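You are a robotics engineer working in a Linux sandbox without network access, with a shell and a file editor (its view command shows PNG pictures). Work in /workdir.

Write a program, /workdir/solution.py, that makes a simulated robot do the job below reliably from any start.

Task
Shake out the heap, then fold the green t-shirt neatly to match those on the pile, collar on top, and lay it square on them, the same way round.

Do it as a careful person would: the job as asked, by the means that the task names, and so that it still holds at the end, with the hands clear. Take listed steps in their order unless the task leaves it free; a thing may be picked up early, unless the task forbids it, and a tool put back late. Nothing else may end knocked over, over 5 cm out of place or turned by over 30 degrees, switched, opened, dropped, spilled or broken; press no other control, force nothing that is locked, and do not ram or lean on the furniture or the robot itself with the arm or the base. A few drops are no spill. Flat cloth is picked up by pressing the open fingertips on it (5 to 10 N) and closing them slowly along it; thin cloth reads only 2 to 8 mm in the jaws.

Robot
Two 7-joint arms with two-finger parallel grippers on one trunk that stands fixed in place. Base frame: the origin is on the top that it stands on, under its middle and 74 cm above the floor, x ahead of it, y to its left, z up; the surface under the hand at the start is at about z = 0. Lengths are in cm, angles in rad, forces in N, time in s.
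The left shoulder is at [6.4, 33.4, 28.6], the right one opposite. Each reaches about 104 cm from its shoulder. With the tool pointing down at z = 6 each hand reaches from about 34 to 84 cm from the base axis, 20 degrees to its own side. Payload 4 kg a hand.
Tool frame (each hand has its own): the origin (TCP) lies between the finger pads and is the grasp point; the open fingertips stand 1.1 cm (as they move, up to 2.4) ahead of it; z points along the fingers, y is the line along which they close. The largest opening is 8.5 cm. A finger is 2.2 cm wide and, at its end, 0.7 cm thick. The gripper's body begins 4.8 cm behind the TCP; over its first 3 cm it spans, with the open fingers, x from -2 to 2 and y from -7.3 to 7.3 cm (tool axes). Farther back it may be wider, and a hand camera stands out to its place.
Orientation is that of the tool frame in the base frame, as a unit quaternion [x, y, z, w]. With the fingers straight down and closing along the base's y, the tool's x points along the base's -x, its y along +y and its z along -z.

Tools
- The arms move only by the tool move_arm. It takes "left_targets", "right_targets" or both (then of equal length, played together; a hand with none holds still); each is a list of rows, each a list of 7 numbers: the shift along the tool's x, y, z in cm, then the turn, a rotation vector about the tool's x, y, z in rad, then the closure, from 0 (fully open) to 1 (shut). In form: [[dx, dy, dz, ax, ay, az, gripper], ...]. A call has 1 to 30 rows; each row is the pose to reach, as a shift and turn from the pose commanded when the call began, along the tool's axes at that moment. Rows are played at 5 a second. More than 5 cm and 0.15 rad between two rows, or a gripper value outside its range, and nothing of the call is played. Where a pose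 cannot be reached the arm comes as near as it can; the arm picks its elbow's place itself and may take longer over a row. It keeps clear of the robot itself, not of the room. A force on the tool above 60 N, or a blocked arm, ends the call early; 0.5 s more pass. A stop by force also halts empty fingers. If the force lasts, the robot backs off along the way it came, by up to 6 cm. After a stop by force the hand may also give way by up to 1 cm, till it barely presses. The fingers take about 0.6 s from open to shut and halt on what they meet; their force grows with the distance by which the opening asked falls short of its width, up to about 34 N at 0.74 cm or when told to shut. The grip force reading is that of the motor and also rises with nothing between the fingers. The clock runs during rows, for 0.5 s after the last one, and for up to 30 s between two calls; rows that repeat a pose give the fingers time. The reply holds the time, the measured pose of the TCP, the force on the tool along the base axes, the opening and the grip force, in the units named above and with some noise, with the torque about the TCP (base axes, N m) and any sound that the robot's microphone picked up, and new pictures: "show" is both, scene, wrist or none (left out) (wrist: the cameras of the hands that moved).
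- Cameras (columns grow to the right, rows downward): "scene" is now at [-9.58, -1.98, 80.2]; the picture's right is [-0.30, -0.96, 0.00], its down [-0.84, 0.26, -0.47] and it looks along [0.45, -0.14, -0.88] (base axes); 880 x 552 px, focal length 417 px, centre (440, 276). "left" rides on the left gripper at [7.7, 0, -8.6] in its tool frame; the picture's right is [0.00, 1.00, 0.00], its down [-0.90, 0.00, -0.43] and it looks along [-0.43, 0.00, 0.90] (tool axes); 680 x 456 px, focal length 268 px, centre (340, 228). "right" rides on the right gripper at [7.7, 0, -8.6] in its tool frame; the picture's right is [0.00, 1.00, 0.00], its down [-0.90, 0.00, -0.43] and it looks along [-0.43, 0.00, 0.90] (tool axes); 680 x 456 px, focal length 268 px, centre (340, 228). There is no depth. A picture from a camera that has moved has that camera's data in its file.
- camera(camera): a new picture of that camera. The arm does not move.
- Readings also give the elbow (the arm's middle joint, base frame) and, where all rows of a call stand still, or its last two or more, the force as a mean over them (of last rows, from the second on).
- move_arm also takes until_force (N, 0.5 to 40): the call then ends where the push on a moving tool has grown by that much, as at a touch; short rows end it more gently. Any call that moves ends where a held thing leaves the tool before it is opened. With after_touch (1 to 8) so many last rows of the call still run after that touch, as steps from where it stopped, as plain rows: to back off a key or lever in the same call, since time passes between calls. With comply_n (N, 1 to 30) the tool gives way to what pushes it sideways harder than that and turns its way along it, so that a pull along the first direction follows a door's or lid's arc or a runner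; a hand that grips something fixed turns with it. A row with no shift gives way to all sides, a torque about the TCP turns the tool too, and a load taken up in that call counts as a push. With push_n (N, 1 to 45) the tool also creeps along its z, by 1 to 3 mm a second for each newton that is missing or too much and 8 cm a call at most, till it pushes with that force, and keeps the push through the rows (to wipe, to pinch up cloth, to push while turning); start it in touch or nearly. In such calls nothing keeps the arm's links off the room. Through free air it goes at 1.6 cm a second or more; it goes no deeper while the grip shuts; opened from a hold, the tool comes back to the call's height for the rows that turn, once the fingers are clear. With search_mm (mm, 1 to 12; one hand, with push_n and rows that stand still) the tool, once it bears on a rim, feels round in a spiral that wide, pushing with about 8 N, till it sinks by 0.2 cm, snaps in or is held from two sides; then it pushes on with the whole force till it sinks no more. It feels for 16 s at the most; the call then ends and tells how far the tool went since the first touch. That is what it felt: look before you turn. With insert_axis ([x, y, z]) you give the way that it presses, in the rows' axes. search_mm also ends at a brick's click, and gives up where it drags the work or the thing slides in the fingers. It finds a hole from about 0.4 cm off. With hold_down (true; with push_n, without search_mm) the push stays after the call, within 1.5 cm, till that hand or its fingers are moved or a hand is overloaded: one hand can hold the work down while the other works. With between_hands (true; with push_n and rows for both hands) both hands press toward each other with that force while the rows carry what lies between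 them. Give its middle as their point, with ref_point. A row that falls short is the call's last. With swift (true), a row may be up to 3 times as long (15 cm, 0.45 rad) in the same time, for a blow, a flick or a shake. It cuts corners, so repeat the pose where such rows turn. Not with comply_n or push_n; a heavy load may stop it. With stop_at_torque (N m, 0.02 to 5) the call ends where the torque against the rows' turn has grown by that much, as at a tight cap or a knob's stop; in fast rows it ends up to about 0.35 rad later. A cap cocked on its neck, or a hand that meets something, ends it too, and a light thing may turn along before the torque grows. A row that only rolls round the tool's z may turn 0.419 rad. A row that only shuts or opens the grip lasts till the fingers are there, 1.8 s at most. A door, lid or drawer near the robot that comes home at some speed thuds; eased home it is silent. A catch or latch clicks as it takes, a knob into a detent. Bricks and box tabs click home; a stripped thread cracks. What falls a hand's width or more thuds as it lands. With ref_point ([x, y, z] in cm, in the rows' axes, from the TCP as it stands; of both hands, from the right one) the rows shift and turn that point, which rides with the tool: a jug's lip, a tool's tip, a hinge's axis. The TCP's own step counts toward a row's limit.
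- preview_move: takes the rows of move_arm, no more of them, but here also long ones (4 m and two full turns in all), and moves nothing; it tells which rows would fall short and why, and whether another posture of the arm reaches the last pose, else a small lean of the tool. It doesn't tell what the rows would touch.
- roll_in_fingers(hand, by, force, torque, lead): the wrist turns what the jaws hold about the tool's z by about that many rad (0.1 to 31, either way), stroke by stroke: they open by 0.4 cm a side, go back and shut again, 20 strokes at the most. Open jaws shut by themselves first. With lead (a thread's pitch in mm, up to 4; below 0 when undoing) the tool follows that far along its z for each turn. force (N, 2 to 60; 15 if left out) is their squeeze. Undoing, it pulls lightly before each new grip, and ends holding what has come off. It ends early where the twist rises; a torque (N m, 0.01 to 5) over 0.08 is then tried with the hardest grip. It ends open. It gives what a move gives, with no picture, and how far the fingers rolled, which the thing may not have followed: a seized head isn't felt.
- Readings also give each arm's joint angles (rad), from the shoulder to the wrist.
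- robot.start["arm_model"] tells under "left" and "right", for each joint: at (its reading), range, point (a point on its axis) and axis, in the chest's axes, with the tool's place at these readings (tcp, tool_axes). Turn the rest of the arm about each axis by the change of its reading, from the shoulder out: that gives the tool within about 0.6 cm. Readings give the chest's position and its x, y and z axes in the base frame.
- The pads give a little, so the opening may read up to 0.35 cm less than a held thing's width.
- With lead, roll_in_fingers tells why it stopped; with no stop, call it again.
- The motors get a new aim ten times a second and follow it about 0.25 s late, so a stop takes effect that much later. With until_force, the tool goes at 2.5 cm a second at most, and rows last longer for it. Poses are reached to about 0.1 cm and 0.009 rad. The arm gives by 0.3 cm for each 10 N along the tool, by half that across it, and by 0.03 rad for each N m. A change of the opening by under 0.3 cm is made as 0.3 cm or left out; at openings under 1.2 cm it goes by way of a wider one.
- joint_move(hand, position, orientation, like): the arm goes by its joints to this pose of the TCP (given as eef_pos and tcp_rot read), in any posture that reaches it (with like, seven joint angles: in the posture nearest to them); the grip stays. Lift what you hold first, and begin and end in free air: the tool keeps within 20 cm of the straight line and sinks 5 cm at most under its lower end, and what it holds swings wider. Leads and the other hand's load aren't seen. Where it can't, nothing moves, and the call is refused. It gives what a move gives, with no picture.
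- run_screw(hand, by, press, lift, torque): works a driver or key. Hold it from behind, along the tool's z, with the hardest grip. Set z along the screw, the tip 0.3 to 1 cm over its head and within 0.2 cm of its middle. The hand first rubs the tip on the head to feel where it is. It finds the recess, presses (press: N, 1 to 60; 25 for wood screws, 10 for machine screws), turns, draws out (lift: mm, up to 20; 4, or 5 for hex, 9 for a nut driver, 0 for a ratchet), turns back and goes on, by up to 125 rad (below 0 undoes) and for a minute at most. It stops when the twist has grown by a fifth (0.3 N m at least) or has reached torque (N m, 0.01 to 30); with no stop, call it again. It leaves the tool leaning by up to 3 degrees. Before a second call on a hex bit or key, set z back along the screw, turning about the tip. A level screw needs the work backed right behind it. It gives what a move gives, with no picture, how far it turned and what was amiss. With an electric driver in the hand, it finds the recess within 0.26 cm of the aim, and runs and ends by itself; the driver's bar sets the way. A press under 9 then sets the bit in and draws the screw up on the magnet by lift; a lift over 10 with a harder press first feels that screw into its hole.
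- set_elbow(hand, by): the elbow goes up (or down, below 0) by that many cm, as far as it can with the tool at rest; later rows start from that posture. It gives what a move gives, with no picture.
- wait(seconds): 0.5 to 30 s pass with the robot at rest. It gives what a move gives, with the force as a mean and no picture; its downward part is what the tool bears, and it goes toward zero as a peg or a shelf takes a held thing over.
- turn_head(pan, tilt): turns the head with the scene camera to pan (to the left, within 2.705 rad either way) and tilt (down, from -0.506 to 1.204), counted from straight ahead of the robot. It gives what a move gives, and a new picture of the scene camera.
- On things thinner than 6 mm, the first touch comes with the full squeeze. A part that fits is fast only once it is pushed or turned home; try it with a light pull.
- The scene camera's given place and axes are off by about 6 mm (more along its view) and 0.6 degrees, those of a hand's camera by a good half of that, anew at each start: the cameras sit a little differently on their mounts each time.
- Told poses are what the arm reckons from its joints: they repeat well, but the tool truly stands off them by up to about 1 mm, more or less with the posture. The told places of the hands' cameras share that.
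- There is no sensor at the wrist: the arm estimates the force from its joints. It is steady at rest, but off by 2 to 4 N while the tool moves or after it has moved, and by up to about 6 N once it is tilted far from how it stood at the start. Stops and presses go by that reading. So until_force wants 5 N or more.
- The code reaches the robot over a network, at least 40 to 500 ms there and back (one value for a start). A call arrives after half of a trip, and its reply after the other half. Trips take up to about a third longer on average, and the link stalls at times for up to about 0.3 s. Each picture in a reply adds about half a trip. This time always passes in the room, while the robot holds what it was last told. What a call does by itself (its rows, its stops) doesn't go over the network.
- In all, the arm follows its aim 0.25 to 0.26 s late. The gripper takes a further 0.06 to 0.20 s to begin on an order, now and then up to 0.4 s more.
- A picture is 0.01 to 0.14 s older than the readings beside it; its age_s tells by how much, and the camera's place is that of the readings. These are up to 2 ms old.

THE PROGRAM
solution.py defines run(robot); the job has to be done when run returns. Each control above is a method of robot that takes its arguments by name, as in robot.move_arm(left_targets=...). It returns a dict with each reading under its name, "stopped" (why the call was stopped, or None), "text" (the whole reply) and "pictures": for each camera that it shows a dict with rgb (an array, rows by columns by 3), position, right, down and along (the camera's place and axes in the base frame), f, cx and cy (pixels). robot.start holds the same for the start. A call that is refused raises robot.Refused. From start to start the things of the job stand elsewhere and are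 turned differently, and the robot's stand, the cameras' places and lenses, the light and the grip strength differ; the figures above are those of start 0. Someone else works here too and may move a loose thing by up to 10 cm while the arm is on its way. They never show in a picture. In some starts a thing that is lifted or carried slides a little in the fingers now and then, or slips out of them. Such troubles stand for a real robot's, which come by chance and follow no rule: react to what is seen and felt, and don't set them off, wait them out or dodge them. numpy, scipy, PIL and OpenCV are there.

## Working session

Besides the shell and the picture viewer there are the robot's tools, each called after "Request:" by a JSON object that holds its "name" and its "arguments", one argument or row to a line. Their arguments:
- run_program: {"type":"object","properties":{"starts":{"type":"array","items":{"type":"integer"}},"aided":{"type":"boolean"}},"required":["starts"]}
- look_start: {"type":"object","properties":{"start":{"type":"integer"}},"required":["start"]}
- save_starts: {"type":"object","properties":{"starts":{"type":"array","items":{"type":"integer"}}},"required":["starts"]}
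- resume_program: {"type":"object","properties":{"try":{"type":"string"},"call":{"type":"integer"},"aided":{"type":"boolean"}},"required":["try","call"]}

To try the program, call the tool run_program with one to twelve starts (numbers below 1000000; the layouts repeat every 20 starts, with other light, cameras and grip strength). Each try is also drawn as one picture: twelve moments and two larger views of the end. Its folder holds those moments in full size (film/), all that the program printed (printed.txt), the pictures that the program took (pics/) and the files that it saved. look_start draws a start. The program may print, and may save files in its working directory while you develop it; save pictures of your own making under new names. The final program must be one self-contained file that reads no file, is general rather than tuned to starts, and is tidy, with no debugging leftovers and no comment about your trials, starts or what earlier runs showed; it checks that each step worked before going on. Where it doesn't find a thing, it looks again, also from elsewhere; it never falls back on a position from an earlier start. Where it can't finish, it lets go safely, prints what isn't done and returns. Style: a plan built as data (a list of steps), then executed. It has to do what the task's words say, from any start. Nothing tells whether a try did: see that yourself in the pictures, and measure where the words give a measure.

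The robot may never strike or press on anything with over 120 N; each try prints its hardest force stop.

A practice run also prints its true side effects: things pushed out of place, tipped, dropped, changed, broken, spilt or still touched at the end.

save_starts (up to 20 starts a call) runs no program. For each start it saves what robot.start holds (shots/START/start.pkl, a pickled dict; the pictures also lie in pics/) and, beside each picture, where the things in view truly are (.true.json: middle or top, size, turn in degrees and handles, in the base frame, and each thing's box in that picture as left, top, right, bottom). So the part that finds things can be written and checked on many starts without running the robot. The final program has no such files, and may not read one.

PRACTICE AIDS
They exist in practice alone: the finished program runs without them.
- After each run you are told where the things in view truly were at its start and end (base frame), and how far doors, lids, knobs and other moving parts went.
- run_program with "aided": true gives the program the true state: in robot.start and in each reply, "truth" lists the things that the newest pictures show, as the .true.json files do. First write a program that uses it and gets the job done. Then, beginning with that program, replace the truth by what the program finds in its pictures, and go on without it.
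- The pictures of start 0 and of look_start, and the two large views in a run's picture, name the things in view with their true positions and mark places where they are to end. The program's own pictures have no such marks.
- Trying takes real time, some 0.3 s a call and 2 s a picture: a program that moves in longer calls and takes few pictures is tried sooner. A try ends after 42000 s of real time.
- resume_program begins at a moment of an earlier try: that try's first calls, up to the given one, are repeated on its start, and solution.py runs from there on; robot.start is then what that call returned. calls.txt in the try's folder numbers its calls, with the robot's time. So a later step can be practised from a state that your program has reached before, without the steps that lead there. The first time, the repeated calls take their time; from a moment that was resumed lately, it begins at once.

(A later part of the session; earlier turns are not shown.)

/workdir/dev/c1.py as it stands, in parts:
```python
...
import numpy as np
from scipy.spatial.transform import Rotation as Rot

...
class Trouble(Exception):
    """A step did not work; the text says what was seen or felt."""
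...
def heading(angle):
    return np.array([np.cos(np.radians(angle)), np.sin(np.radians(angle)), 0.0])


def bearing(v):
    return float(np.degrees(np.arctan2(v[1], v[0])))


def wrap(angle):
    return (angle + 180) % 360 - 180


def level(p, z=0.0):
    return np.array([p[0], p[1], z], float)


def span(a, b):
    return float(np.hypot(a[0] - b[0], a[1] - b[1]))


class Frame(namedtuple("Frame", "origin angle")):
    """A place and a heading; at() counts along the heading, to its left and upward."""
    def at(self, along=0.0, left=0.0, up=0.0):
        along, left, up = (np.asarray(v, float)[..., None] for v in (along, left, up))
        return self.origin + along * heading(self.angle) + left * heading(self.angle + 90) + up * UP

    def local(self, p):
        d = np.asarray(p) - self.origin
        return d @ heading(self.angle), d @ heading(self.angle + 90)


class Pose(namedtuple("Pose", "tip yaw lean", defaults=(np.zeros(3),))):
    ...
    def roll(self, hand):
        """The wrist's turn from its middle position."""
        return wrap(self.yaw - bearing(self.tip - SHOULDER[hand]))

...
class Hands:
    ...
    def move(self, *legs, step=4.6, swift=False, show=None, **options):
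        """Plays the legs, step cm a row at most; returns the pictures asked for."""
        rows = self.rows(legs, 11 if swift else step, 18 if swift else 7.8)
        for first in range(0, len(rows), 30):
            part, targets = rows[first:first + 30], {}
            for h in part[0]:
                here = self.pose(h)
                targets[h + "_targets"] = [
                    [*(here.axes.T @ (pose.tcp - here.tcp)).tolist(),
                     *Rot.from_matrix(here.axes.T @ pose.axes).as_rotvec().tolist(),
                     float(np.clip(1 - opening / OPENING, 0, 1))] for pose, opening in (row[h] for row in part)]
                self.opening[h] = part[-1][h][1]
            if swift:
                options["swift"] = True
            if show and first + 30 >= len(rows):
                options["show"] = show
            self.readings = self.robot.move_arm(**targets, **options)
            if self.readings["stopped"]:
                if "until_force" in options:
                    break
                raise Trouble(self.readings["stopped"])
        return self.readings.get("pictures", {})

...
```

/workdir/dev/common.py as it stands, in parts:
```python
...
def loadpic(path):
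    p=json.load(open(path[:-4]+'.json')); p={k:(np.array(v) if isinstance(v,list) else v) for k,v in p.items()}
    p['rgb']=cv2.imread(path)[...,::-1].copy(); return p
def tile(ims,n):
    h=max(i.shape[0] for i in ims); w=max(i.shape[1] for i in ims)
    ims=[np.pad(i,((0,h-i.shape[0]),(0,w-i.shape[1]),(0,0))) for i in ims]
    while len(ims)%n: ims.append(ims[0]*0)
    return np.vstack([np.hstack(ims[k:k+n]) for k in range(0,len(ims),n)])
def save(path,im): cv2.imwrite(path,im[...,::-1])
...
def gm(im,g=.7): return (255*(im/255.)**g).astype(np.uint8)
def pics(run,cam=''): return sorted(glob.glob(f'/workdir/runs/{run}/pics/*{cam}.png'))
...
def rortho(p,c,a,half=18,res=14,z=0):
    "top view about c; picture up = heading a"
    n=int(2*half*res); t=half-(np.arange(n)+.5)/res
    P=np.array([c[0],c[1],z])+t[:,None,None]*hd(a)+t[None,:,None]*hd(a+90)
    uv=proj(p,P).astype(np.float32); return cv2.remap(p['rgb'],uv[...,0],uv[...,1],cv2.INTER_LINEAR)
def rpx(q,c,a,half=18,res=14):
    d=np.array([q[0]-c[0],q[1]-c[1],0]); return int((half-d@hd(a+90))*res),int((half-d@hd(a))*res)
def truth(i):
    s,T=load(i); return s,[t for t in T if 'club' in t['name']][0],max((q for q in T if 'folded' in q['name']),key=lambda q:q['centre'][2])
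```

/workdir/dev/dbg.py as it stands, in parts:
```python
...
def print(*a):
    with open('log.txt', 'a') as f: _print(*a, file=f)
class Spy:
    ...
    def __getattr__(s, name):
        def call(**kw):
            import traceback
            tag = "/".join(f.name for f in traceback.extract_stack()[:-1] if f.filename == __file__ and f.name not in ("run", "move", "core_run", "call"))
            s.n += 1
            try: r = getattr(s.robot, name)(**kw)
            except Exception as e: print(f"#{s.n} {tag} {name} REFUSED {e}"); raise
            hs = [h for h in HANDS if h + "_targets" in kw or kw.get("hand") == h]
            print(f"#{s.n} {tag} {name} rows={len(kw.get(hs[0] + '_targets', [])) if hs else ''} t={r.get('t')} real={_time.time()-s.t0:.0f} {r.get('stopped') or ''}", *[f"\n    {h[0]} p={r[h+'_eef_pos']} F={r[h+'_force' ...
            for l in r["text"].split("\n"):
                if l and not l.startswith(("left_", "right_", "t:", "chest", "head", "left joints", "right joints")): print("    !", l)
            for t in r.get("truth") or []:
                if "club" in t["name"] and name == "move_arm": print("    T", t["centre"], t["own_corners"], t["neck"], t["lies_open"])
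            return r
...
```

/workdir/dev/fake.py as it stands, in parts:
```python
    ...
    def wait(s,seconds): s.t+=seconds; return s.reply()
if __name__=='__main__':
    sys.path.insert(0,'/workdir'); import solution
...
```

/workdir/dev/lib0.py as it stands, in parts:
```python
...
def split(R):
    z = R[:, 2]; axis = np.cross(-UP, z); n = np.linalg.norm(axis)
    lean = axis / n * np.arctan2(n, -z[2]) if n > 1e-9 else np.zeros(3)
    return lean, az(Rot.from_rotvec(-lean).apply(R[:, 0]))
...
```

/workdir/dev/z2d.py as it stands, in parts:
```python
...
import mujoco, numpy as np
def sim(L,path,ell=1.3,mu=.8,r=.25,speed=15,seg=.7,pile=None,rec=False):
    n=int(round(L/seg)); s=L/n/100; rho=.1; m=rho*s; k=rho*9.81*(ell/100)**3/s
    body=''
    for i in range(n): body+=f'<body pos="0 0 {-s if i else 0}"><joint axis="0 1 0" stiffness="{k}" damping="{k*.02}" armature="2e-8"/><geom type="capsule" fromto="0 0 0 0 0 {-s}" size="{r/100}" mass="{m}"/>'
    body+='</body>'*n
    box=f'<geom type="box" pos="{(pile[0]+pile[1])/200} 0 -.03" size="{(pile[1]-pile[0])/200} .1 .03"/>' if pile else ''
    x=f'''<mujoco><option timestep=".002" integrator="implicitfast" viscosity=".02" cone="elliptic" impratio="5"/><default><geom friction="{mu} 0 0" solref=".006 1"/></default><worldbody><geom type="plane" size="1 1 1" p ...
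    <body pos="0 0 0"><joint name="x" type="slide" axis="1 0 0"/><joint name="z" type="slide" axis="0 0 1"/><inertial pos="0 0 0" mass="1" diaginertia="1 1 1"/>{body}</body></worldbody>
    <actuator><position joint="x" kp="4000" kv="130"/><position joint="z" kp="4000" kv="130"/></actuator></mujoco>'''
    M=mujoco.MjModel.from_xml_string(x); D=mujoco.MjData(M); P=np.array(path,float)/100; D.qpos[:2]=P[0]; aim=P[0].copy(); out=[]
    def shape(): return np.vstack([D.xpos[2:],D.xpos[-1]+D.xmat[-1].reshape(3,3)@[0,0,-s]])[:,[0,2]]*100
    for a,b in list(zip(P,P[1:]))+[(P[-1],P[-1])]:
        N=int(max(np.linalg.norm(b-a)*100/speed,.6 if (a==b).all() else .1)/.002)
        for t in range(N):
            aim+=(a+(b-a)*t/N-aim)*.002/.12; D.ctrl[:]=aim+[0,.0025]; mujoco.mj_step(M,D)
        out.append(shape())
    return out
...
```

```bash
cd /workdir/dev; cat > c2.py <<'E'


# ---------------------------------------------------------------- seeing

CELL = 0.2      # of a top view


def project(picture, points):
    """The column, row and depth at which a picture shows the points."""
    d = np.asarray(points) - picture["position"]
    depth = np.maximum(d @ picture["along"], 1e-3)
    return np.stack([picture["cx"] + picture["f"] * (d @ picture["right"]) / depth,
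                     picture["cy"] + picture["f"] * (d @ picture["down"]) / depth], -1).astype(np.float32)


def disc(radius):
    size = 2 * int(round(radius / CELL)) + 1
    return cv2.getStructuringElement(cv2.MORPH_ELLIPSE, (size, size))


class Patch(namedtuple("Patch", "points outline emblem")):
    """A piece of green cloth from above: its points, those round its edge and those of its print."""

    @property
    def area(self):
        return len(self.points) * CELL ** 2

    @property
    def middle(self):
        return self.points.mean(axis=0)

    def edge(self, frame, lefts):
        """How far the cloth reaches along the frame's heading on lines that far to its left."""
        along, left = frame.local(self.outline)
        return np.array([along[abs(left - offset) < 0.3].max(initial=-99.0) for offset in np.atleast_1d(lefts)])


def patches(picture, around, radius, hide=None):
    """The pieces of green cloth near a point, taken to lie at its height; the largest comes first."""
    red, green, blue = cv2.split(cv2.GaussianBlur(picture["rgb"].astype(np.float32), (0, 0), 0.9))
    greenness = (green - 0.65 * red - 0.35 * blue) / (green + 12)
    greenness -= np.median(greenness[green > np.median(green)])
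    if hide is not None:
        cv2.fillConvexPoly(greenness, cv2.convexHull(project(picture, hide).astype(np.int32)), 0.0)
    steps = np.arange(-radius, radius, CELL)
    grid = Frame(np.asarray(around, float), 0).at(steps[:, None], steps[None, :])
    greenness, light = (cv2.remap(layer, project(picture, grid), None, cv2.INTER_LINEAR) for layer in (greenness, red))
    cloth = cv2.morphologyEx((greenness > 0.14).astype(np.uint8), cv2.MORPH_OPEN, disc(0.2))
    found = []
    for contour in cv2.findContours(cloth, cv2.RETR_EXTERNAL, cv2.CHAIN_APPROX_NONE)[0]:
        inside = cv2.drawContours(np.zeros_like(cloth), [contour], 0, 1, -1)
        if inside.sum() * CELL ** 2 > 15:
            usual = np.median(light[(inside & cloth) > 0])
            core = cv2.erode(inside, disc(0.6)) > 0
            emblem = core & (light > 1.75 * usual) & (greenness < 0.14)
            found.append(Patch(grid[inside > 0], grid[contour[:, 0, 1], contour[:, 0, 0]], grid[emblem]))
    return sorted(found, key=lambda patch: -patch.area)
E
cat > t.py <<'E'
exec(open('c1.py').read()+open('c2.py').read())
from common import *
def run(i): return f'00{6 if i<30 else 7}_start{i}'
def show(p,c,ps,half=30,res=6):
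    im=gm(rortho(p,c,0,half,res,c[2]),.6).copy()
    for q in ps:
        for P,col in ((q.outline,(255,0,0)),(q.emblem,(0,0,255))):
            for x in P: cv2.circle(im,rpx(x,c,0,half,res),0,col,-1)
    return im
if __name__=='__main__':
  ims=[]
  for i in range(40):
    s,t,pl=truth(i%20); p=s['pictures']['scene'] if i<20 else loadpic(pics(run(i),'scene')[0])
    c=np.array([28,-15,5.]); ps=patches(p,c,60)
    print(i,[(round(q.area),round(len(q.emblem)*.04),q.middle[:2].round().tolist()) for q in ps], (ps and max(ps,key=lambda q:len(q.emblem)).emblem.mean(0)-pl['centre']).round(1))
    ims.append(show(p,c,ps,36,3.3))
  save('../pics/v.png',tile(ims,8))
E
python3 t.py
```

```text
0 [(440, 70, [41.0, -34.0]), (255, 0, [22.0, -16.0])] [ 3.6  2.8 -0.2]
1 [(457, 79, [46.0, -27.0]), (262, 0, [27.0, -10.0])] [ 4.4  3.7 -0.2]
2 [(419, 71, [37.0, -33.0]), (239, 0, [19.0, -15.0])] [ 2.7  1.2 -0.2]
3 [(425, 71, [36.0, -31.0]), (241, 0, [26.0, -7.0])] [ 3.9  4.5 -0.2]
4 [(408, 71, [16.0, -10.0]), (245, 0, [-0.0, 15.0])] [ 3.   2.5 -0.2]
5 [(431, 74, [44.0, -24.0]), (253, 0, [15.0, -13.0])] [ 3.1  2.4 -0.2]
6 [(425, 77, [37.0, -33.0]), (259, 0, [22.0, -17.0])] [ 3.5  1.4 -0.2]
7 [(430, 71, [45.0, -31.0]), (241, 0, [27.0, -10.0])] [ 2.6  4.5 -0.2]
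8 [(412, 72, [23.0, -3.0]), (247, 0, [-1.0, 15.0])] [ 3.3  3.1 -0.2]
9 [(672, 71, [36.0, -23.0])] [ 3.3  1.6 -0.2]
10 [(439, 73, [44.0, -30.0]), (243, 0, [15.0, -9.0])] [ 2.9  3.1 -0.2]
11 [(403, 56, [49.0, -27.0]), (250, 0, [27.0, -13.0])] [ 2.3  2.1 -0.2]
12 [(433, 72, [41.0, -29.0]), (258, 0, [25.0, -12.0])] [ 1.3  2.8 -0.2]
13 [(426, 75, [38.0, -32.0]), (242, 0, [20.0, -16.0])] [ 3.1  2.7 -0.2]
14 [(669, 72, [30.0, -25.0])] [ 1.2  4.1 -0.2]
15 [(431, 72, [41.0, -24.0]), (260, 0, [24.0, -13.0])] [ 2.6  4.6 -0.2]
16 [(438, 72, [41.0, -26.0]), (247, 0, [28.0, -9.0])] [ 4.5  2.5 -0.2]
17 [(421, 74, [40.0, -29.0]), (235, 0, [23.0, -2.0])] [ 3.2  4.1 -0.2]
18 [(441, 73, [41.0, -30.0]), (256, 0, [25.0, -6.0])] [ 3.2  2.9 -0.2]
19 [(426, 71, [38.0, -22.0]), (240, 0, [19.0, -7.0])] [ 3.7  2.6 -0.2]
20 [(287, 17, [41.0, -32.0]), (260, 0, [23.0, -16.0])] [ 7.8  5.3 -0.2]
21 [(451, 79, [45.0, -28.0]), (259, 0, [26.0, -10.0])] [ 3.4  3.3 -0.2]
22 [(423, 73, [38.0, -33.0]), (242, 0, [21.0, -15.0])] [ 3.9  1.2 -0.2]
23 [(445, 74, [35.0, -33.0]), (249, 0, [25.0, -8.0])] [ 3.3  2.9 -0.2]
24 [(408, 73, [16.0, -11.0]), (246, 0, [0.0, 14.0])] [ 3.   1.5 -0.2]
25 [(446, 75, [44.0, -26.0]), (262, 0, [16.0, -15.0])] [ 3.9  0.7 -0.2]
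26 [(432, 75, [37.0, -33.0]), (263, 0, [22.0, -17.0])] [ 3.5  0.7 -0.2]
27 [(425, 75, [45.0, -31.0]), (240, 0, [26.0, -11.0])] [ 1.9  4.  -0.2]
28 [(400, 70, [21.0, -3.0]), (244, 0, [-3.0, 15.0])] [ 1.4  3.3 -0.2]
29 [(686, 73, [36.0, -22.0])] [ 3.1  2.9 -0.2]
30 [(450, 77, [46.0, -30.0]), (240, 0, [17.0, -9.0])] [ 5.3  3.1 -0.2]
31 [(433, 59, [50.0, -29.0]), (266, 0, [28.0, -15.0])] [ 3.4 -0.8 -0.2]
32 [(413, 70, [41.0, -28.0]), (248, 0, [25.0, -11.0])] [ 1.1  4.  -0.2]
33 [(433, 75, [38.0, -34.0]), (245, 0, [20.0, -17.0])] [ 3.2  1.5 -0.2]
34 [(670, 71, [30.0, -25.0])] [ 1.3  4.1 -0.2]
35 [(431, 74, [41.0, -26.0]), (259, 0, [23.0, -14.0])] [ 2.   2.8 -0.2]
36 [(423, 76, [40.0, -26.0]), (240, 0, [26.0, -9.0])] [ 2.7  2.9 -0.2]
37 [(437, 72, [42.0, -30.0]), (240, 0, [24.0, -3.0])] [ 5.1  2.9 -0.2]
38 [(430, 76, [40.0, -29.0]), (248, 0, [24.0, -5.0])] [ 2.5  3.6 -0.2]
39 [(433, 77, [39.0, -22.0]), (241, 0, [19.0, -7.0])] [ 4.1  2.5 -0.2]
```

View /workdir/pics/v.png

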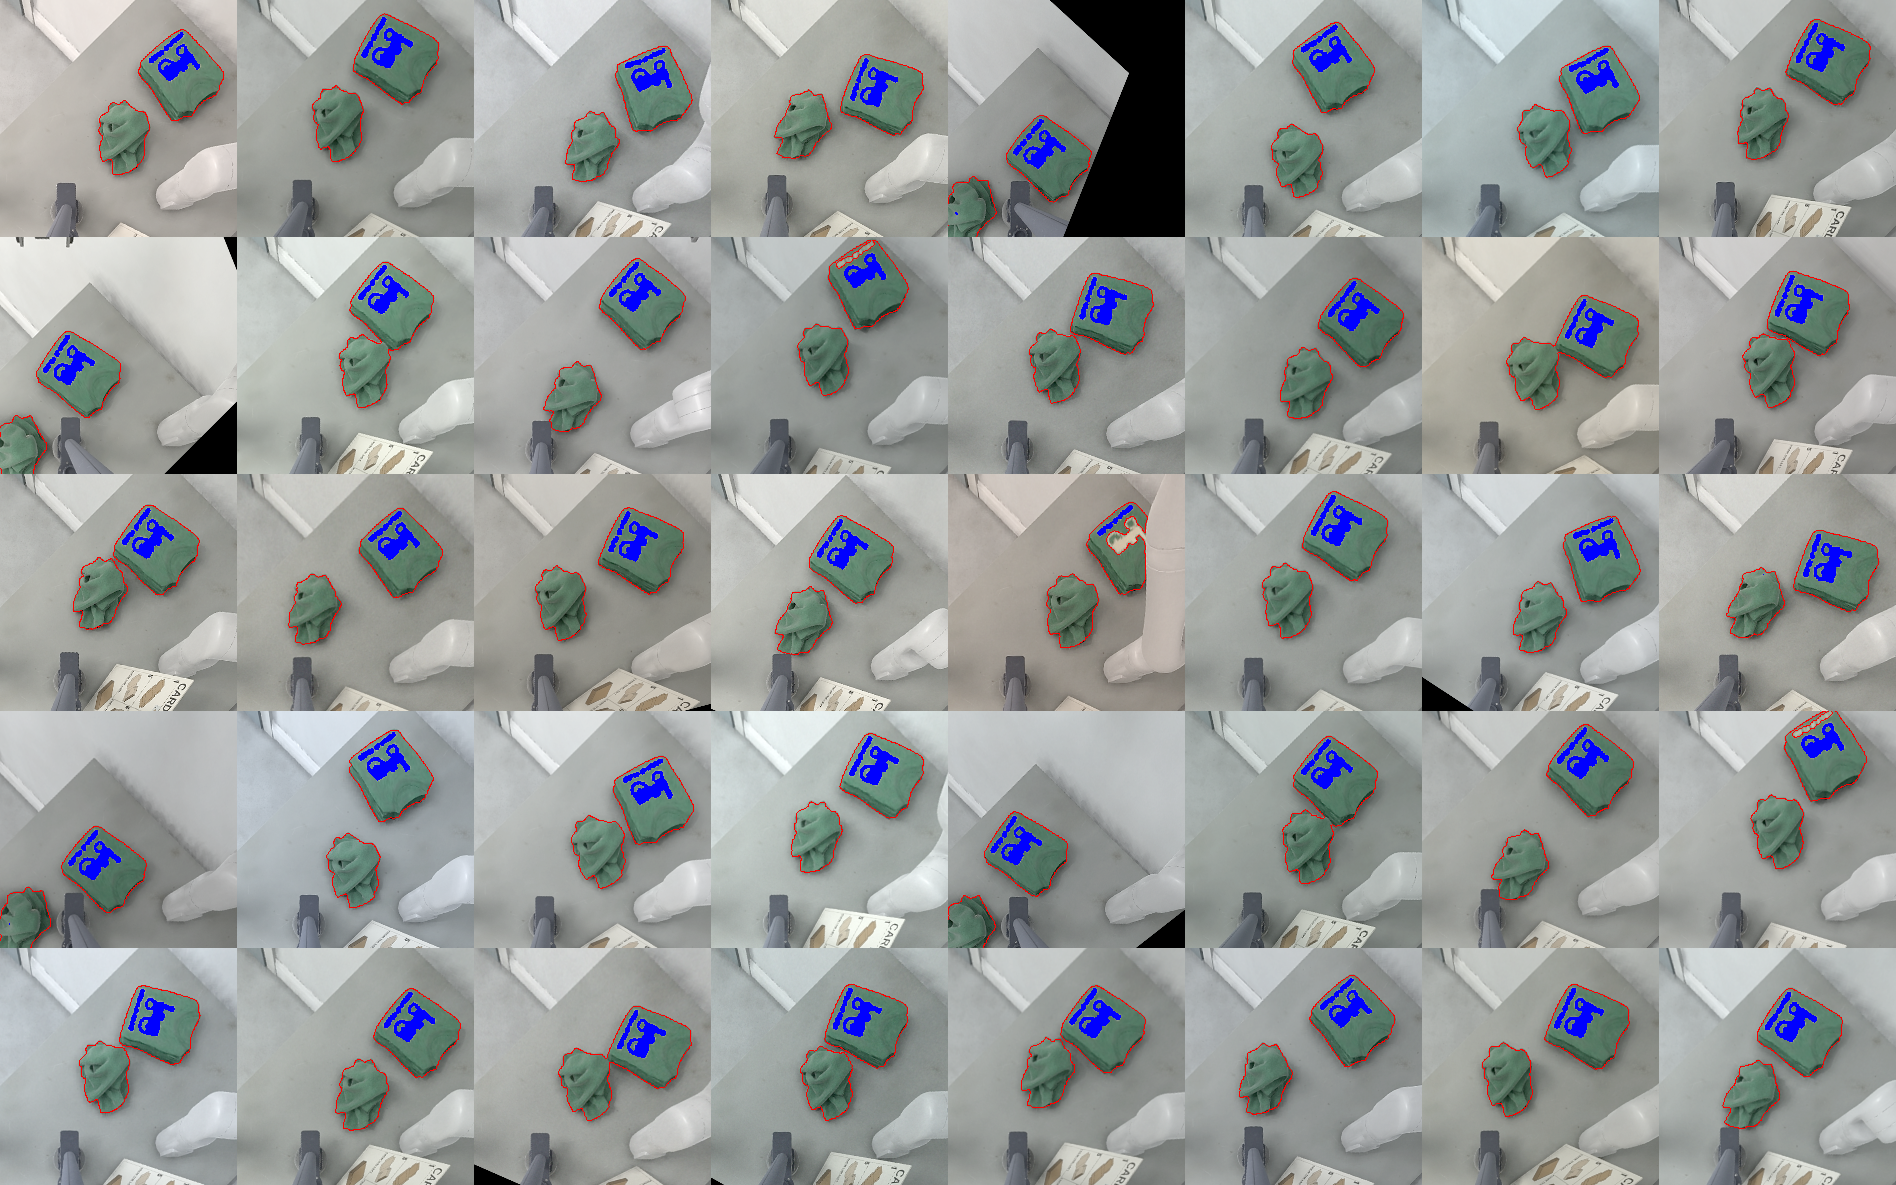

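```bash
cd /workdir/dev; python3 - <<'E'
s=open('c2.py').read()
s=s.replace('''        """How far the cloth reaches along the frame's heading on lines that far to its left."""
        along, left = frame.local(self.outline)
        return np.array([along[abs(left - offset) < 0.3].max(initial=-99.0) for offset in np.atleast_1d(lefts)])
''','''        """Where the cloth ends along the frame's heading, on lines that far to its left (0 if they miss it)."""
        along, left = frame.local(self.outline)
        crossings = [along[(abs(left - offset) < 0.75 * CELL) & (along > 0)] for offset in np.atleast_1d(lefts)]
        return np.array([c.min() + CELL if len(c) else 0.0 for c in crossings])
''')
s=s.replace('''    found = []
    for contour in cv2.findContours(cloth, cv2.RETR_EXTERNAL, cv2.CHAIN_APPROX_NONE)[0]:''','''    found = []
    for contour in cv2.findContours(cv2.morphologyEx(cloth, cv2.MORPH_CLOSE, disc(0.6)),
                                    cv2.RETR_EXTERNAL, cv2.CHAIN_APPROX_NONE)[0]:''')
s+='''

def lined_up(points, angles, ways=(0,)):
    """The heading, of those given, across which the points fall into the sharpest lines."""
    def sharpness(angle):
        depths = [points @ heading(angle + way) / CELL for way in ways]
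        counts = [gaussian_filter1d(np.bincount((d - d.min()).astype(int) + 6, minlength=300) * 1.0, 1.5) for d in depths]
        return sum(c @ c for c in counts)
    return float(max(angles, key=sharpness))


def printed(picture, around, radius=30, hide=None):
    """The piece of cloth with the most print on it."""
    found = [patch for patch in patches(picture, around, radius, hide) if len(patch.emblem) * CELL ** 2 > 8]
    if not found:
        raise Trouble("no printed green cloth is in view")
    return max(found, key=lambda patch: len(patch.emblem))


class Packet(namedtuple("Packet", "frame length width")):
    """A folded shirt or a pile; the frame lies in the middle of its top and heads away from the collar."""

    @classmethod
    def of(cls, patch):
        middle = patch.emblem.mean(axis=0)
        near = patch.outline[np.linalg.norm(patch.outline - middle, axis=1) < 16]
        angle = lined_up(near, np.arange(0, 90, 0.5), (0, 90))
        ends = np.array([patch.edge(Frame(middle, angle + 90 * k), np.arange(-5.5, 6, 0.5)) for k in range(4)])
        first = int(np.argmax(np.median(ends, axis=1))) + 2
        fold, left, _, right = np.median(np.roll(ends, -first, axis=0), axis=1)
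        collar = np.percentile(ends[first - 2], 90)
        frame = Frame(middle, wrap(angle + 90 * first))
        return cls(frame._replace(origin=frame.at((fold - collar) / 2, (left - right) / 2)), fold + collar, left + right)

    @property
    def top(self):
        return float(self.frame.origin[2])

    def corners(self, margin=0.0):
        along, left, up = np.meshgrid([-1, 1], [-1, 1], [-self.top, 0])
        return self.frame.at(along * (self.length / 2 + margin), left * (self.width / 2 + margin), up).reshape(-1, 3)

    def distance(self, points):
        along, left = self.frame.local(points)
        out = np.stack([abs(along) - self.length / 2, abs(left) - self.width / 2, points[..., 2] - self.top])
        return np.linalg.norm(np.maximum(out, 0), axis=0) + np.minimum(out.max(axis=0), 0)


def print_height(pictures, around):
    """The height at which two pictures of one camera agree on the place of a print."""
    seen = [printed(picture, around).emblem.mean(axis=0) for picture in pictures]
    slants = [(point - picture["position"]) / (point[2] - picture["position"][2]) for point, picture in zip(seen, pictures)]
    apart = slants[0] - slants[1]
    return float(around[2] + (seen[1] - seen[0]) @ apart / (apart @ apart))


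def heap_ends(patch):
    """The two ends of a heap that lie farthest apart, each as a frame that heads out of the heap."""
    apart = np.linalg.norm(patch.outline[:, None] - patch.outline[None], axis=2)
    ends = []
    for tip in patch.outline[list(np.unravel_index(apart.argmax(), apart.shape))]:
        corner = patch.points[np.linalg.norm(patch.points - tip, axis=1) < 3.0].mean(axis=0)
        ends.append(Frame(corner, bearing(corner - patch.middle)))
    return ends
'''
open('c2.py','w').write(s)
s=open('c1.py').read()
s=s.replace("from scipy.spatial","from scipy.ndimage import gaussian_filter1d\nfrom scipy.spatial")
open('c1.py','w').write(s)
E
cat > t2.py <<'E'
from t import *
import time
for i in range(20,40):
    s,t,pl=truth(i%20); R=[loadpic(f) for f in pics(run(i),'right')[1:]]; c=level(pl['centre'],5)+[3,3,0]
    t0=time.time()
    z=print_height(R,c); P=Packet.of(printed(R[0],level(c,z)))
    T=Frame(np.array(pl['centre']),pl['yaw']-90)
    L=loadpic(pics(run(i),'left')[-1]); hp=patches(L,level(t['centre'],.4),25,P.corners(1.0))[0]
    c=np.array(t['centre']); a0=bearing(np.array(t['neck'])-c)
    G=[np.array(t['own_corners'][2])-.2*hd(a0+146)+1.2*hd(a0+58),np.array(t['own_corners'][3])-.8*hd(a0-30)]
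    E=sorted(heap_ends(hp),key=lambda f:span(f.origin,G[0]))
    print(i,round(z,2),np.round(T.local(P.frame.origin),2),round(wrap(P.frame.angle-T.angle),1),round(P.length,1),round(P.width,1),'|',round(hp.area),[(np.round(Frame(g,a).local(e.origin),1).tolist(),round(wrap(e.angle-a))) for e,g,a in zip(E,G,(a0-34,a0+150))],round(time.time()-t0,2))
E
python3 t2.py
```

```text
20 5.35 [-0.37 -0.11] 0.5 21.7 17.5 | 272 [([-0.2, -0.7], -13), ([-0.2, 0.0], -9)] 0.08
21 5.58 [ 0.44 -0.35] 0.5 21.9 17.5 | 271 [([-0.0, -1.4], -12), ([-0.2, 0.7], -8)] 0.07
22 5.33 [-0.02  0.34] 0.5 21.8 17.4 | 277 [([-0.1, -1.7], -12), ([0.1, 1.1], -8)] 0.07
23 5.65 [0.45 0.03] 1.0 21.8 17.4 | 277 [([-0.5, -0.5], -11), ([0.3, -0.1], -7)] 0.07
24 5.67 [0.5  0.36] 0.5 21.9 17.5 | 282 [([-0.4, -0.8], -12), ([0.6, 0.4], -7)] 0.07
25 5.98 [ 0.12 -0.02] 0.5 21.9 17.6 | 275 [([0.0, -0.5], -11), ([-0.1, 0.0], -9)] 0.07
26 5.86 [0.48 0.49] 1.0 21.8 17.6 | 290 [([0.2, -0.3], -11), ([0.3, -0.2], -9)] 0.07
27 5.73 [0.63 0.32] 0.5 21.8 17.3 | 283 [([-0.2, -0.9], -13), ([0.4, 0.0], -9)] 0.07
28 6.3 [ 0.37 -0.49] 0.5 21.9 17.4 | 278 [([0.9, -0.8], -12), ([-0.9, 0.2], -8)] 0.07
29 5.59 [ 0.52 -0.45] 2.0 21.9 17.5 | 281 [([-0.3, -0.2], -13), ([0.2, -0.7], -9)] 0.06
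30 5.96 [1.03 0.44] 0.5 21.8 17.5 | 287 [([-0.0, -0.4], -11), ([0.4, -0.1], -8)] 0.06
31 5.9 [0.66 0.1 ] 1.0 21.8 17.5 | 278 [([-0.4, -0.2], -11), ([0.3, -0.2], -9)] 0.07
32 5.42 [-0.04 -0.01] 0.5 21.7 17.4 | 275 [([0.1, -1.0], -12), ([-0.2, 0.4], -9)] 0.07
33 5.56 [0.23 0.16] 0.5 21.8 17.4 | 279 [([0.2, -1.0], -12), ([-0.2, 0.4], -9)] 0.07
34 6.55 [0.81 0.04] -2.0 21.6 17.5 | 284 [([0.1, -0.4], -11), ([0.1, -0.1], -8)] 0.07Traceback (most recent call last):
  File "/workdir/dev/t2.py", line 8, in <module>
    L=loadpic(pics(run(i),'left')[-1]); hp=patches(L,level(t['centre'],.4),25,P.corners(1.0))[0]
                                           ~~~~~~~~~~~~~~~~~~~~~~~~~~~~~~~~~~~~~~~~~~~~~~~~~~^^^
IndexError: list index out of range
```

```bash
cd /workdir/dev; python3 - <<'E'
s=open('c2.py').read()
a=s.index("        ends = np.array([patch.edge(Frame(middle, angle + 90 * k)"); b=s.index("    @property\n    def top")
s=s[:a]+'''        lines = np.arange(-6, 6.1, 0.5)
        frame = min((Frame(middle, wrap(angle + turn)) for turn in (0, 90, 180, 270)),
                    key=lambda f: np.median(patch.edge(f, lines)))      # the print lies nearest to the fold
        fold, collar = np.median(patch.edge(frame, lines)), np.percentile(patch.edge(frame.turned(180), lines), 90)
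        frame = frame.moved((fold - collar) / 2)
        left, right = (np.percentile(patch.edge(frame.turned(turn), lines), 35) for turn in (90, -90))
        return cls(frame.moved(0, (left - right) / 2), fold + collar, left + right)

'''+s[b:]
open('c2.py','w').write(s)
s=open('c1.py').read()
s=s.replace('''    def local(self, p):''','''    def moved(self, along=0.0, left=0.0, up=0.0):
        return Frame(self.at(along, left, up), self.angle)

    def turned(self, angle):
        return Frame(self.origin, self.angle + angle)

    def local(self, p):''')
open('c1.py','w').write(s)
E
python3 t2.py | tail -8
```

```text
32 5.42 [-0.03 -0.13] 0.5 21.7 17.6 | 275 [([0.1, -1.0], -12), ([-0.2, 0.4], -9)] 0.07
33 5.56 [0.24 0.07] 0.5 21.7 17.8 | 279 [([0.2, -1.0], -12), ([-0.2, 0.4], -9)] 0.07
34 6.55 [ 0.81 -0.12] -2.0 21.6 17.6 | 285 [([0.1, -0.4], -11), ([0.1, -0.1], -8)] 0.07
35 5.98 [0.3  0.09] 2.0 21.8 18.0 | 269 [([-0.5, 3.5], 12), ([-0.5, 3.7], 11)] 0.07
36 5.24 [-0.03  0.15] 2.0 21.6 17.8 | 269 [([-1.1, 3.5], 14), ([0.1, 4.0], 11)] 0.07
37 5.68 [0.12 0.08] 0.0 21.8 17.9 | 289 [([-0.3, -0.9], -12), ([0.7, 0.2], -8)] 0.07
38 5.89 [ 0.36 -0.17] 2.0 21.7 17.7 | 280 [([-0.4, -0.5], -12), ([0.5, 0.0], -8)] 0.07
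39 5.87 [ 0.4  -0.02] 0.0 21.8 17.8 | 276 [([0.1, -0.7], -11), ([-0.1, 0.4], -8)] 0.08
```

```bash
cd /workdir/dev; cat > t3.py <<'E'
from t import *
ims=[]
for i in (29,35,36,39):
  for m in (-.3,.2,.6):
    s,t,pl=truth(i%20); R=[loadpic(f) for f in pics(run(i),'right')[1:]]; c=level(pl['centre'],5)+[3,3,0]
    z=print_height(R,c); P=Packet.of(printed(R[0],level(c,z)))
    L=loadpic(pics(run(i),'left')[-1]); c=level(t['centre'],.4); ps=patches(L,c,25,P.corners(m))
    im=show(L,c,ps,18,12)
    for e in heap_ends(ps[0]): cv2.circle(im,rpx(e.origin,c,0,18,12),4,(255,255,0),1)
    ims.append(im)
save('../pics/v.png',tile(ims,3))
E
python3 t3.py
```

```text
(no output)
```

View /workdir/pics/v.png

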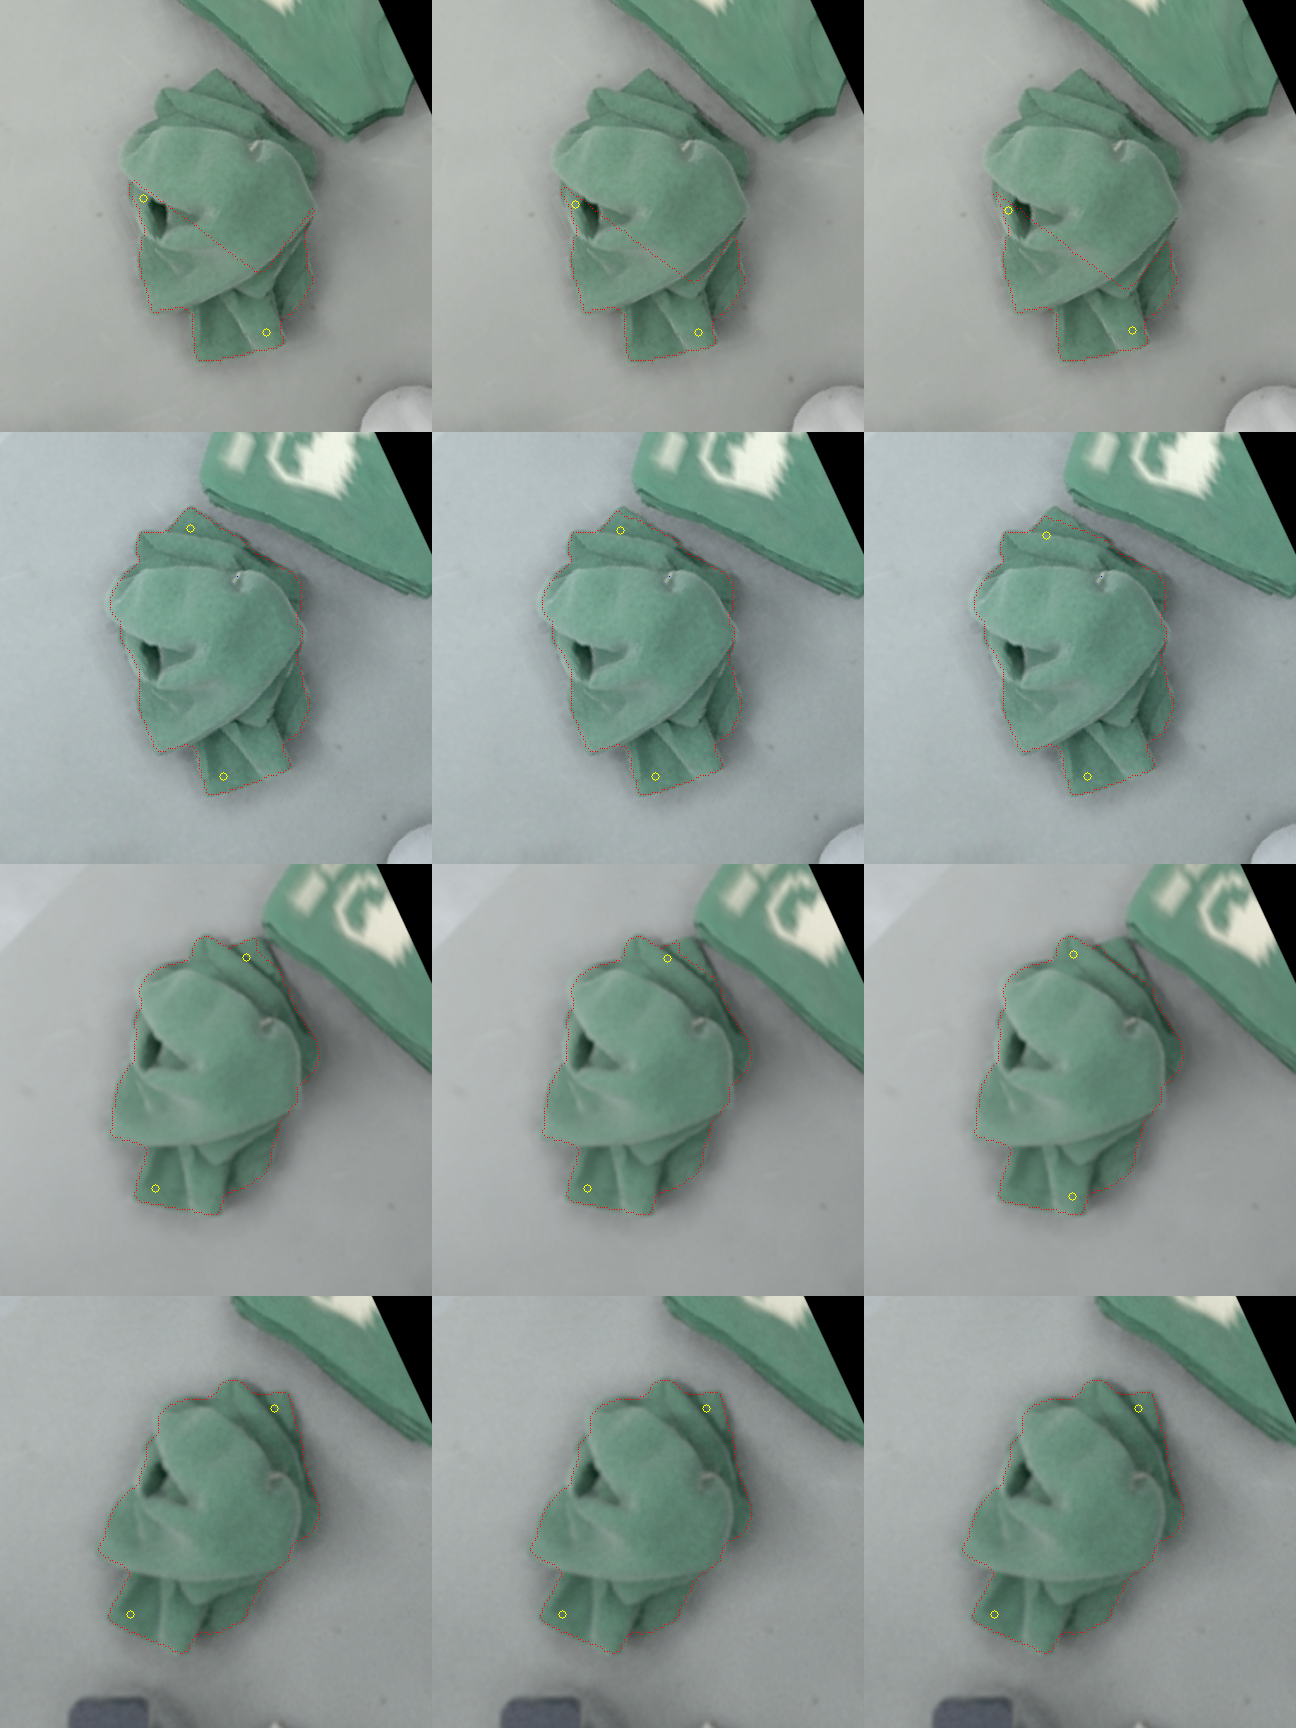

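```bash
cd /workdir/dev; cat > t3.py <<'E'
from t import *
ims=[]
for i in (29,35,36,34):
  for k in (0,1):
    s,t,pl=truth(i%20); R=[loadpic(f) for f in pics(run(i),'right')[1:]]; c=level(pl['centre'],5.7)
    q=printed(R[k],c); P=Packet.of(q)
    im=show(R[k],c,[q],22,10)
    for e in P.corners(): cv2.circle(im,rpx(e,c,0,22,10),4,(255,255,0),1)
    ims.append(im)
save('../pics/v.png',tile(ims,4))
E
python3 t3.py
```

```text
(no output)
```

View /workdir/pics/v.png

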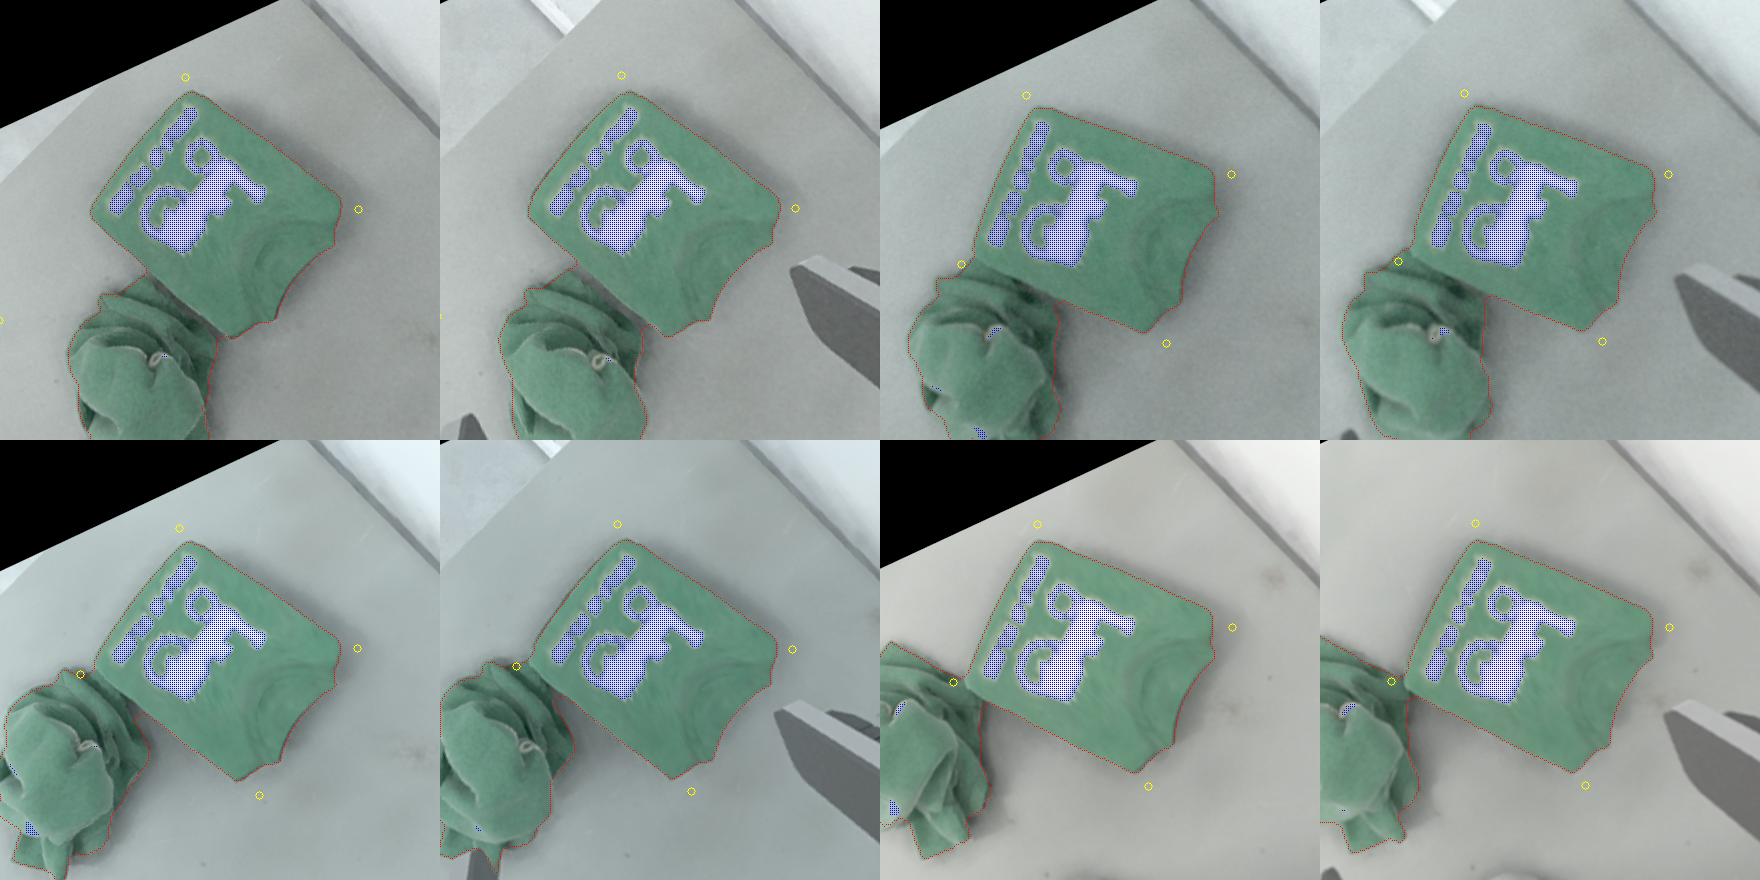

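```bash
cd /workdir/dev; python3 - <<'E'
s=open('c2.py').read()
s=s.replace('''        left, right = (np.percentile(patch.edge(frame.turned(turn), lines), 35) for turn in (90, -90))
''','''        sides = [np.percentile(patch.edge(frame.turned(turn), lines), 35) for turn in (90, -90)]
        left, right = np.minimum(sides, min(sides) + 1.5)               # other cloth may touch one side
''')
s=s.replace("light > 1.75 * usual","light > 2.1 * usual")
a=s.index("def patches("); b=s.index("    steps = np.arange")
s=s[:a]+'''def pile_pixels(picture, green, pile):
    """The part of a picture that shows the pile, parted from cloth beside it along their common edge."""
    inner, outer = (cv2.fillConvexPoly(np.zeros(green.shape, np.uint8),
                                       cv2.convexHull(project(picture, pile.corners(margin)).astype(np.int32)), 1)
                    for margin in (-2.5, 2.0))
    seeds = np.select([inner > 0, ~green, outer == 0], [1, 2, 3]).astype(np.int32)
    parts = cv2.watershed(cv2.GaussianBlur(picture["rgb"], (0, 0), 0.7), seeds)
    return cv2.dilate((parts == 1).astype(np.uint8), np.ones((3, 3), np.uint8)) > 0


def patches(picture, around, radius, pile=None):
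    """The pieces of green cloth near a point, taken to lie at its height; the largest comes first."""
    red, green, blue = cv2.split(cv2.GaussianBlur(picture["rgb"].astype(np.float32), (0, 0), 0.9))
    greenness = (green - 0.65 * red - 0.35 * blue) / (green + 12)
    greenness -= np.median(greenness[green > np.median(green)])
    if pile is not None:
        greenness[pile_pixels(picture, greenness > 0.14, pile)] = 0
'''+s[b:]
s=s.replace("hide=None","pile=None").replace("radius, hide)","radius, pile)")
open('c2.py','w').write(s)
E
sed -i 's/P.corners(1.0))/P)/' t2.py; python3 t2.py
cat > t3.py <<'E'
from t import *
ims=[]
for i in (29,35,36,39,34,26):
    s,t,pl=truth(i%20); R=[loadpic(f) for f in pics(run(i),'right')[1:]]; c=level(pl['centre'],5)+[3,3,0]
    z=print_height(R,c); P=Packet.of(printed(R[0],level(c,z)))
    for L in (loadpic(pics(run(i),'left')[-1]),loadpic(pics(run(i),'scene')[0])):
      c=level(t['centre'],.4); ps=patches(L,c,25,P)
      im=show(L,c,ps,18,12)
      for e in heap_ends(ps[0]): cv2.circle(im,rpx(e.origin,c,0,18,12),4,(255,255,0),1)
      ims.append(im)
save('../pics/v.png',tile(ims,4))
E
python3 t3.py
```

```text
20 5.51 [-0.39 -0.14] 0.0 21.6 17.7 | 272 [([-0.2, -0.7], -13), ([-0.2, 0.0], -9)] 0.08
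21 5.67 [ 0.46 -0.42] 1.0 21.8 17.8 | 271 [([-0.0, -1.4], -12), ([-0.2, 0.7], -8)] 0.08
22 5.45 [-0.    0.26] 0.5 21.7 17.7 | 277 [([-0.1, -1.7], -12), ([0.1, 1.1], -8)] 0.08
23 5.86 [ 0.47 -0.05] 1.5 21.7 17.6 | 277 [([-0.5, -0.5], -11), ([0.3, -0.1], -7)] 0.07
24 5.72 [0.54 0.28] 1.0 21.7 17.8 | 282 [([-0.4, -0.8], -12), ([0.6, 0.4], -7)] 0.08
25 6.05 [ 0.1  -0.12] 0.0 21.8 17.8 | 275 [([0.0, -0.5], -11), ([-0.1, 0.0], -9)] 0.08
26 5.88 [0.48 0.52] 0.0 21.8 17.8 | 290 [([0.2, -0.3], -11), ([0.3, -0.2], -9)] 0.08
27 5.86 [0.61 0.25] 0.5 21.8 17.6 | 283 [([-0.2, -0.9], -13), ([0.4, 0.0], -9)] 0.08
28 6.34 [ 0.38 -0.53] -0.5 21.7 17.7 | 278 [([0.9, -0.8], -12), ([-0.9, 0.2], -8)] 0.08
29 5.87 [0.47 0.4 ] 1.5 21.8 19.2 | 281 [([-0.3, -0.2], -13), ([0.2, -0.7], -9)] 0.08
30 6.15 [1.  0.4] 0.0 21.7 17.7 | 287 [([-0.0, -0.4], -11), ([0.4, -0.1], -8)] 0.08
31 6.08 [0.65 0.08] 0.5 21.7 17.8 | 278 [([-0.4, -0.2], -11), ([0.3, -0.2], -9)] 0.08
32 5.31 [-0.04 -0.12] 0.5 21.7 17.7 | 275 [([0.1, -1.0], -12), ([-0.2, 0.4], -9)] 0.08
33 5.49 [0.24 0.08] 0.5 21.8 17.8 | 279 [([0.2, -1.0], -12), ([-0.2, 0.4], -9)] 0.08
34 6.53 [ 0.82 -0.12] -2.0 21.6 17.6 | 297 [([-16.4, -4.5], -132), ([-17.5, -17.1], -111)] 0.08
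35 6.29 [0.32 0.07] 2.0 21.6 17.8 | 274 [([-0.2, -0.5], -11), ([0.0, 0.3], -8)] 0.07
36 5.09 [-0.01  0.14] 2.0 21.6 17.8 | 293 [([-5.4, -4.6], -45), ([-5.1, -15.3], -76)] 0.08
37 5.62 [0.12 0.09] 0.0 21.9 17.9 | 289 [([-0.3, -0.9], -12), ([0.7, 0.2], -8)] 0.07
38 5.91 [ 0.34 -0.2 ] 1.0 21.8 17.6 | 280 [([-0.4, -0.5], -12), ([0.5, 0.0], -8)] 0.08
39 6.03 [ 0.37 -0.06] 0.5 21.7 17.7 | 276 [([0.1, -0.7], -11), ([-0.1, 0.4], -8)] 0.07
```

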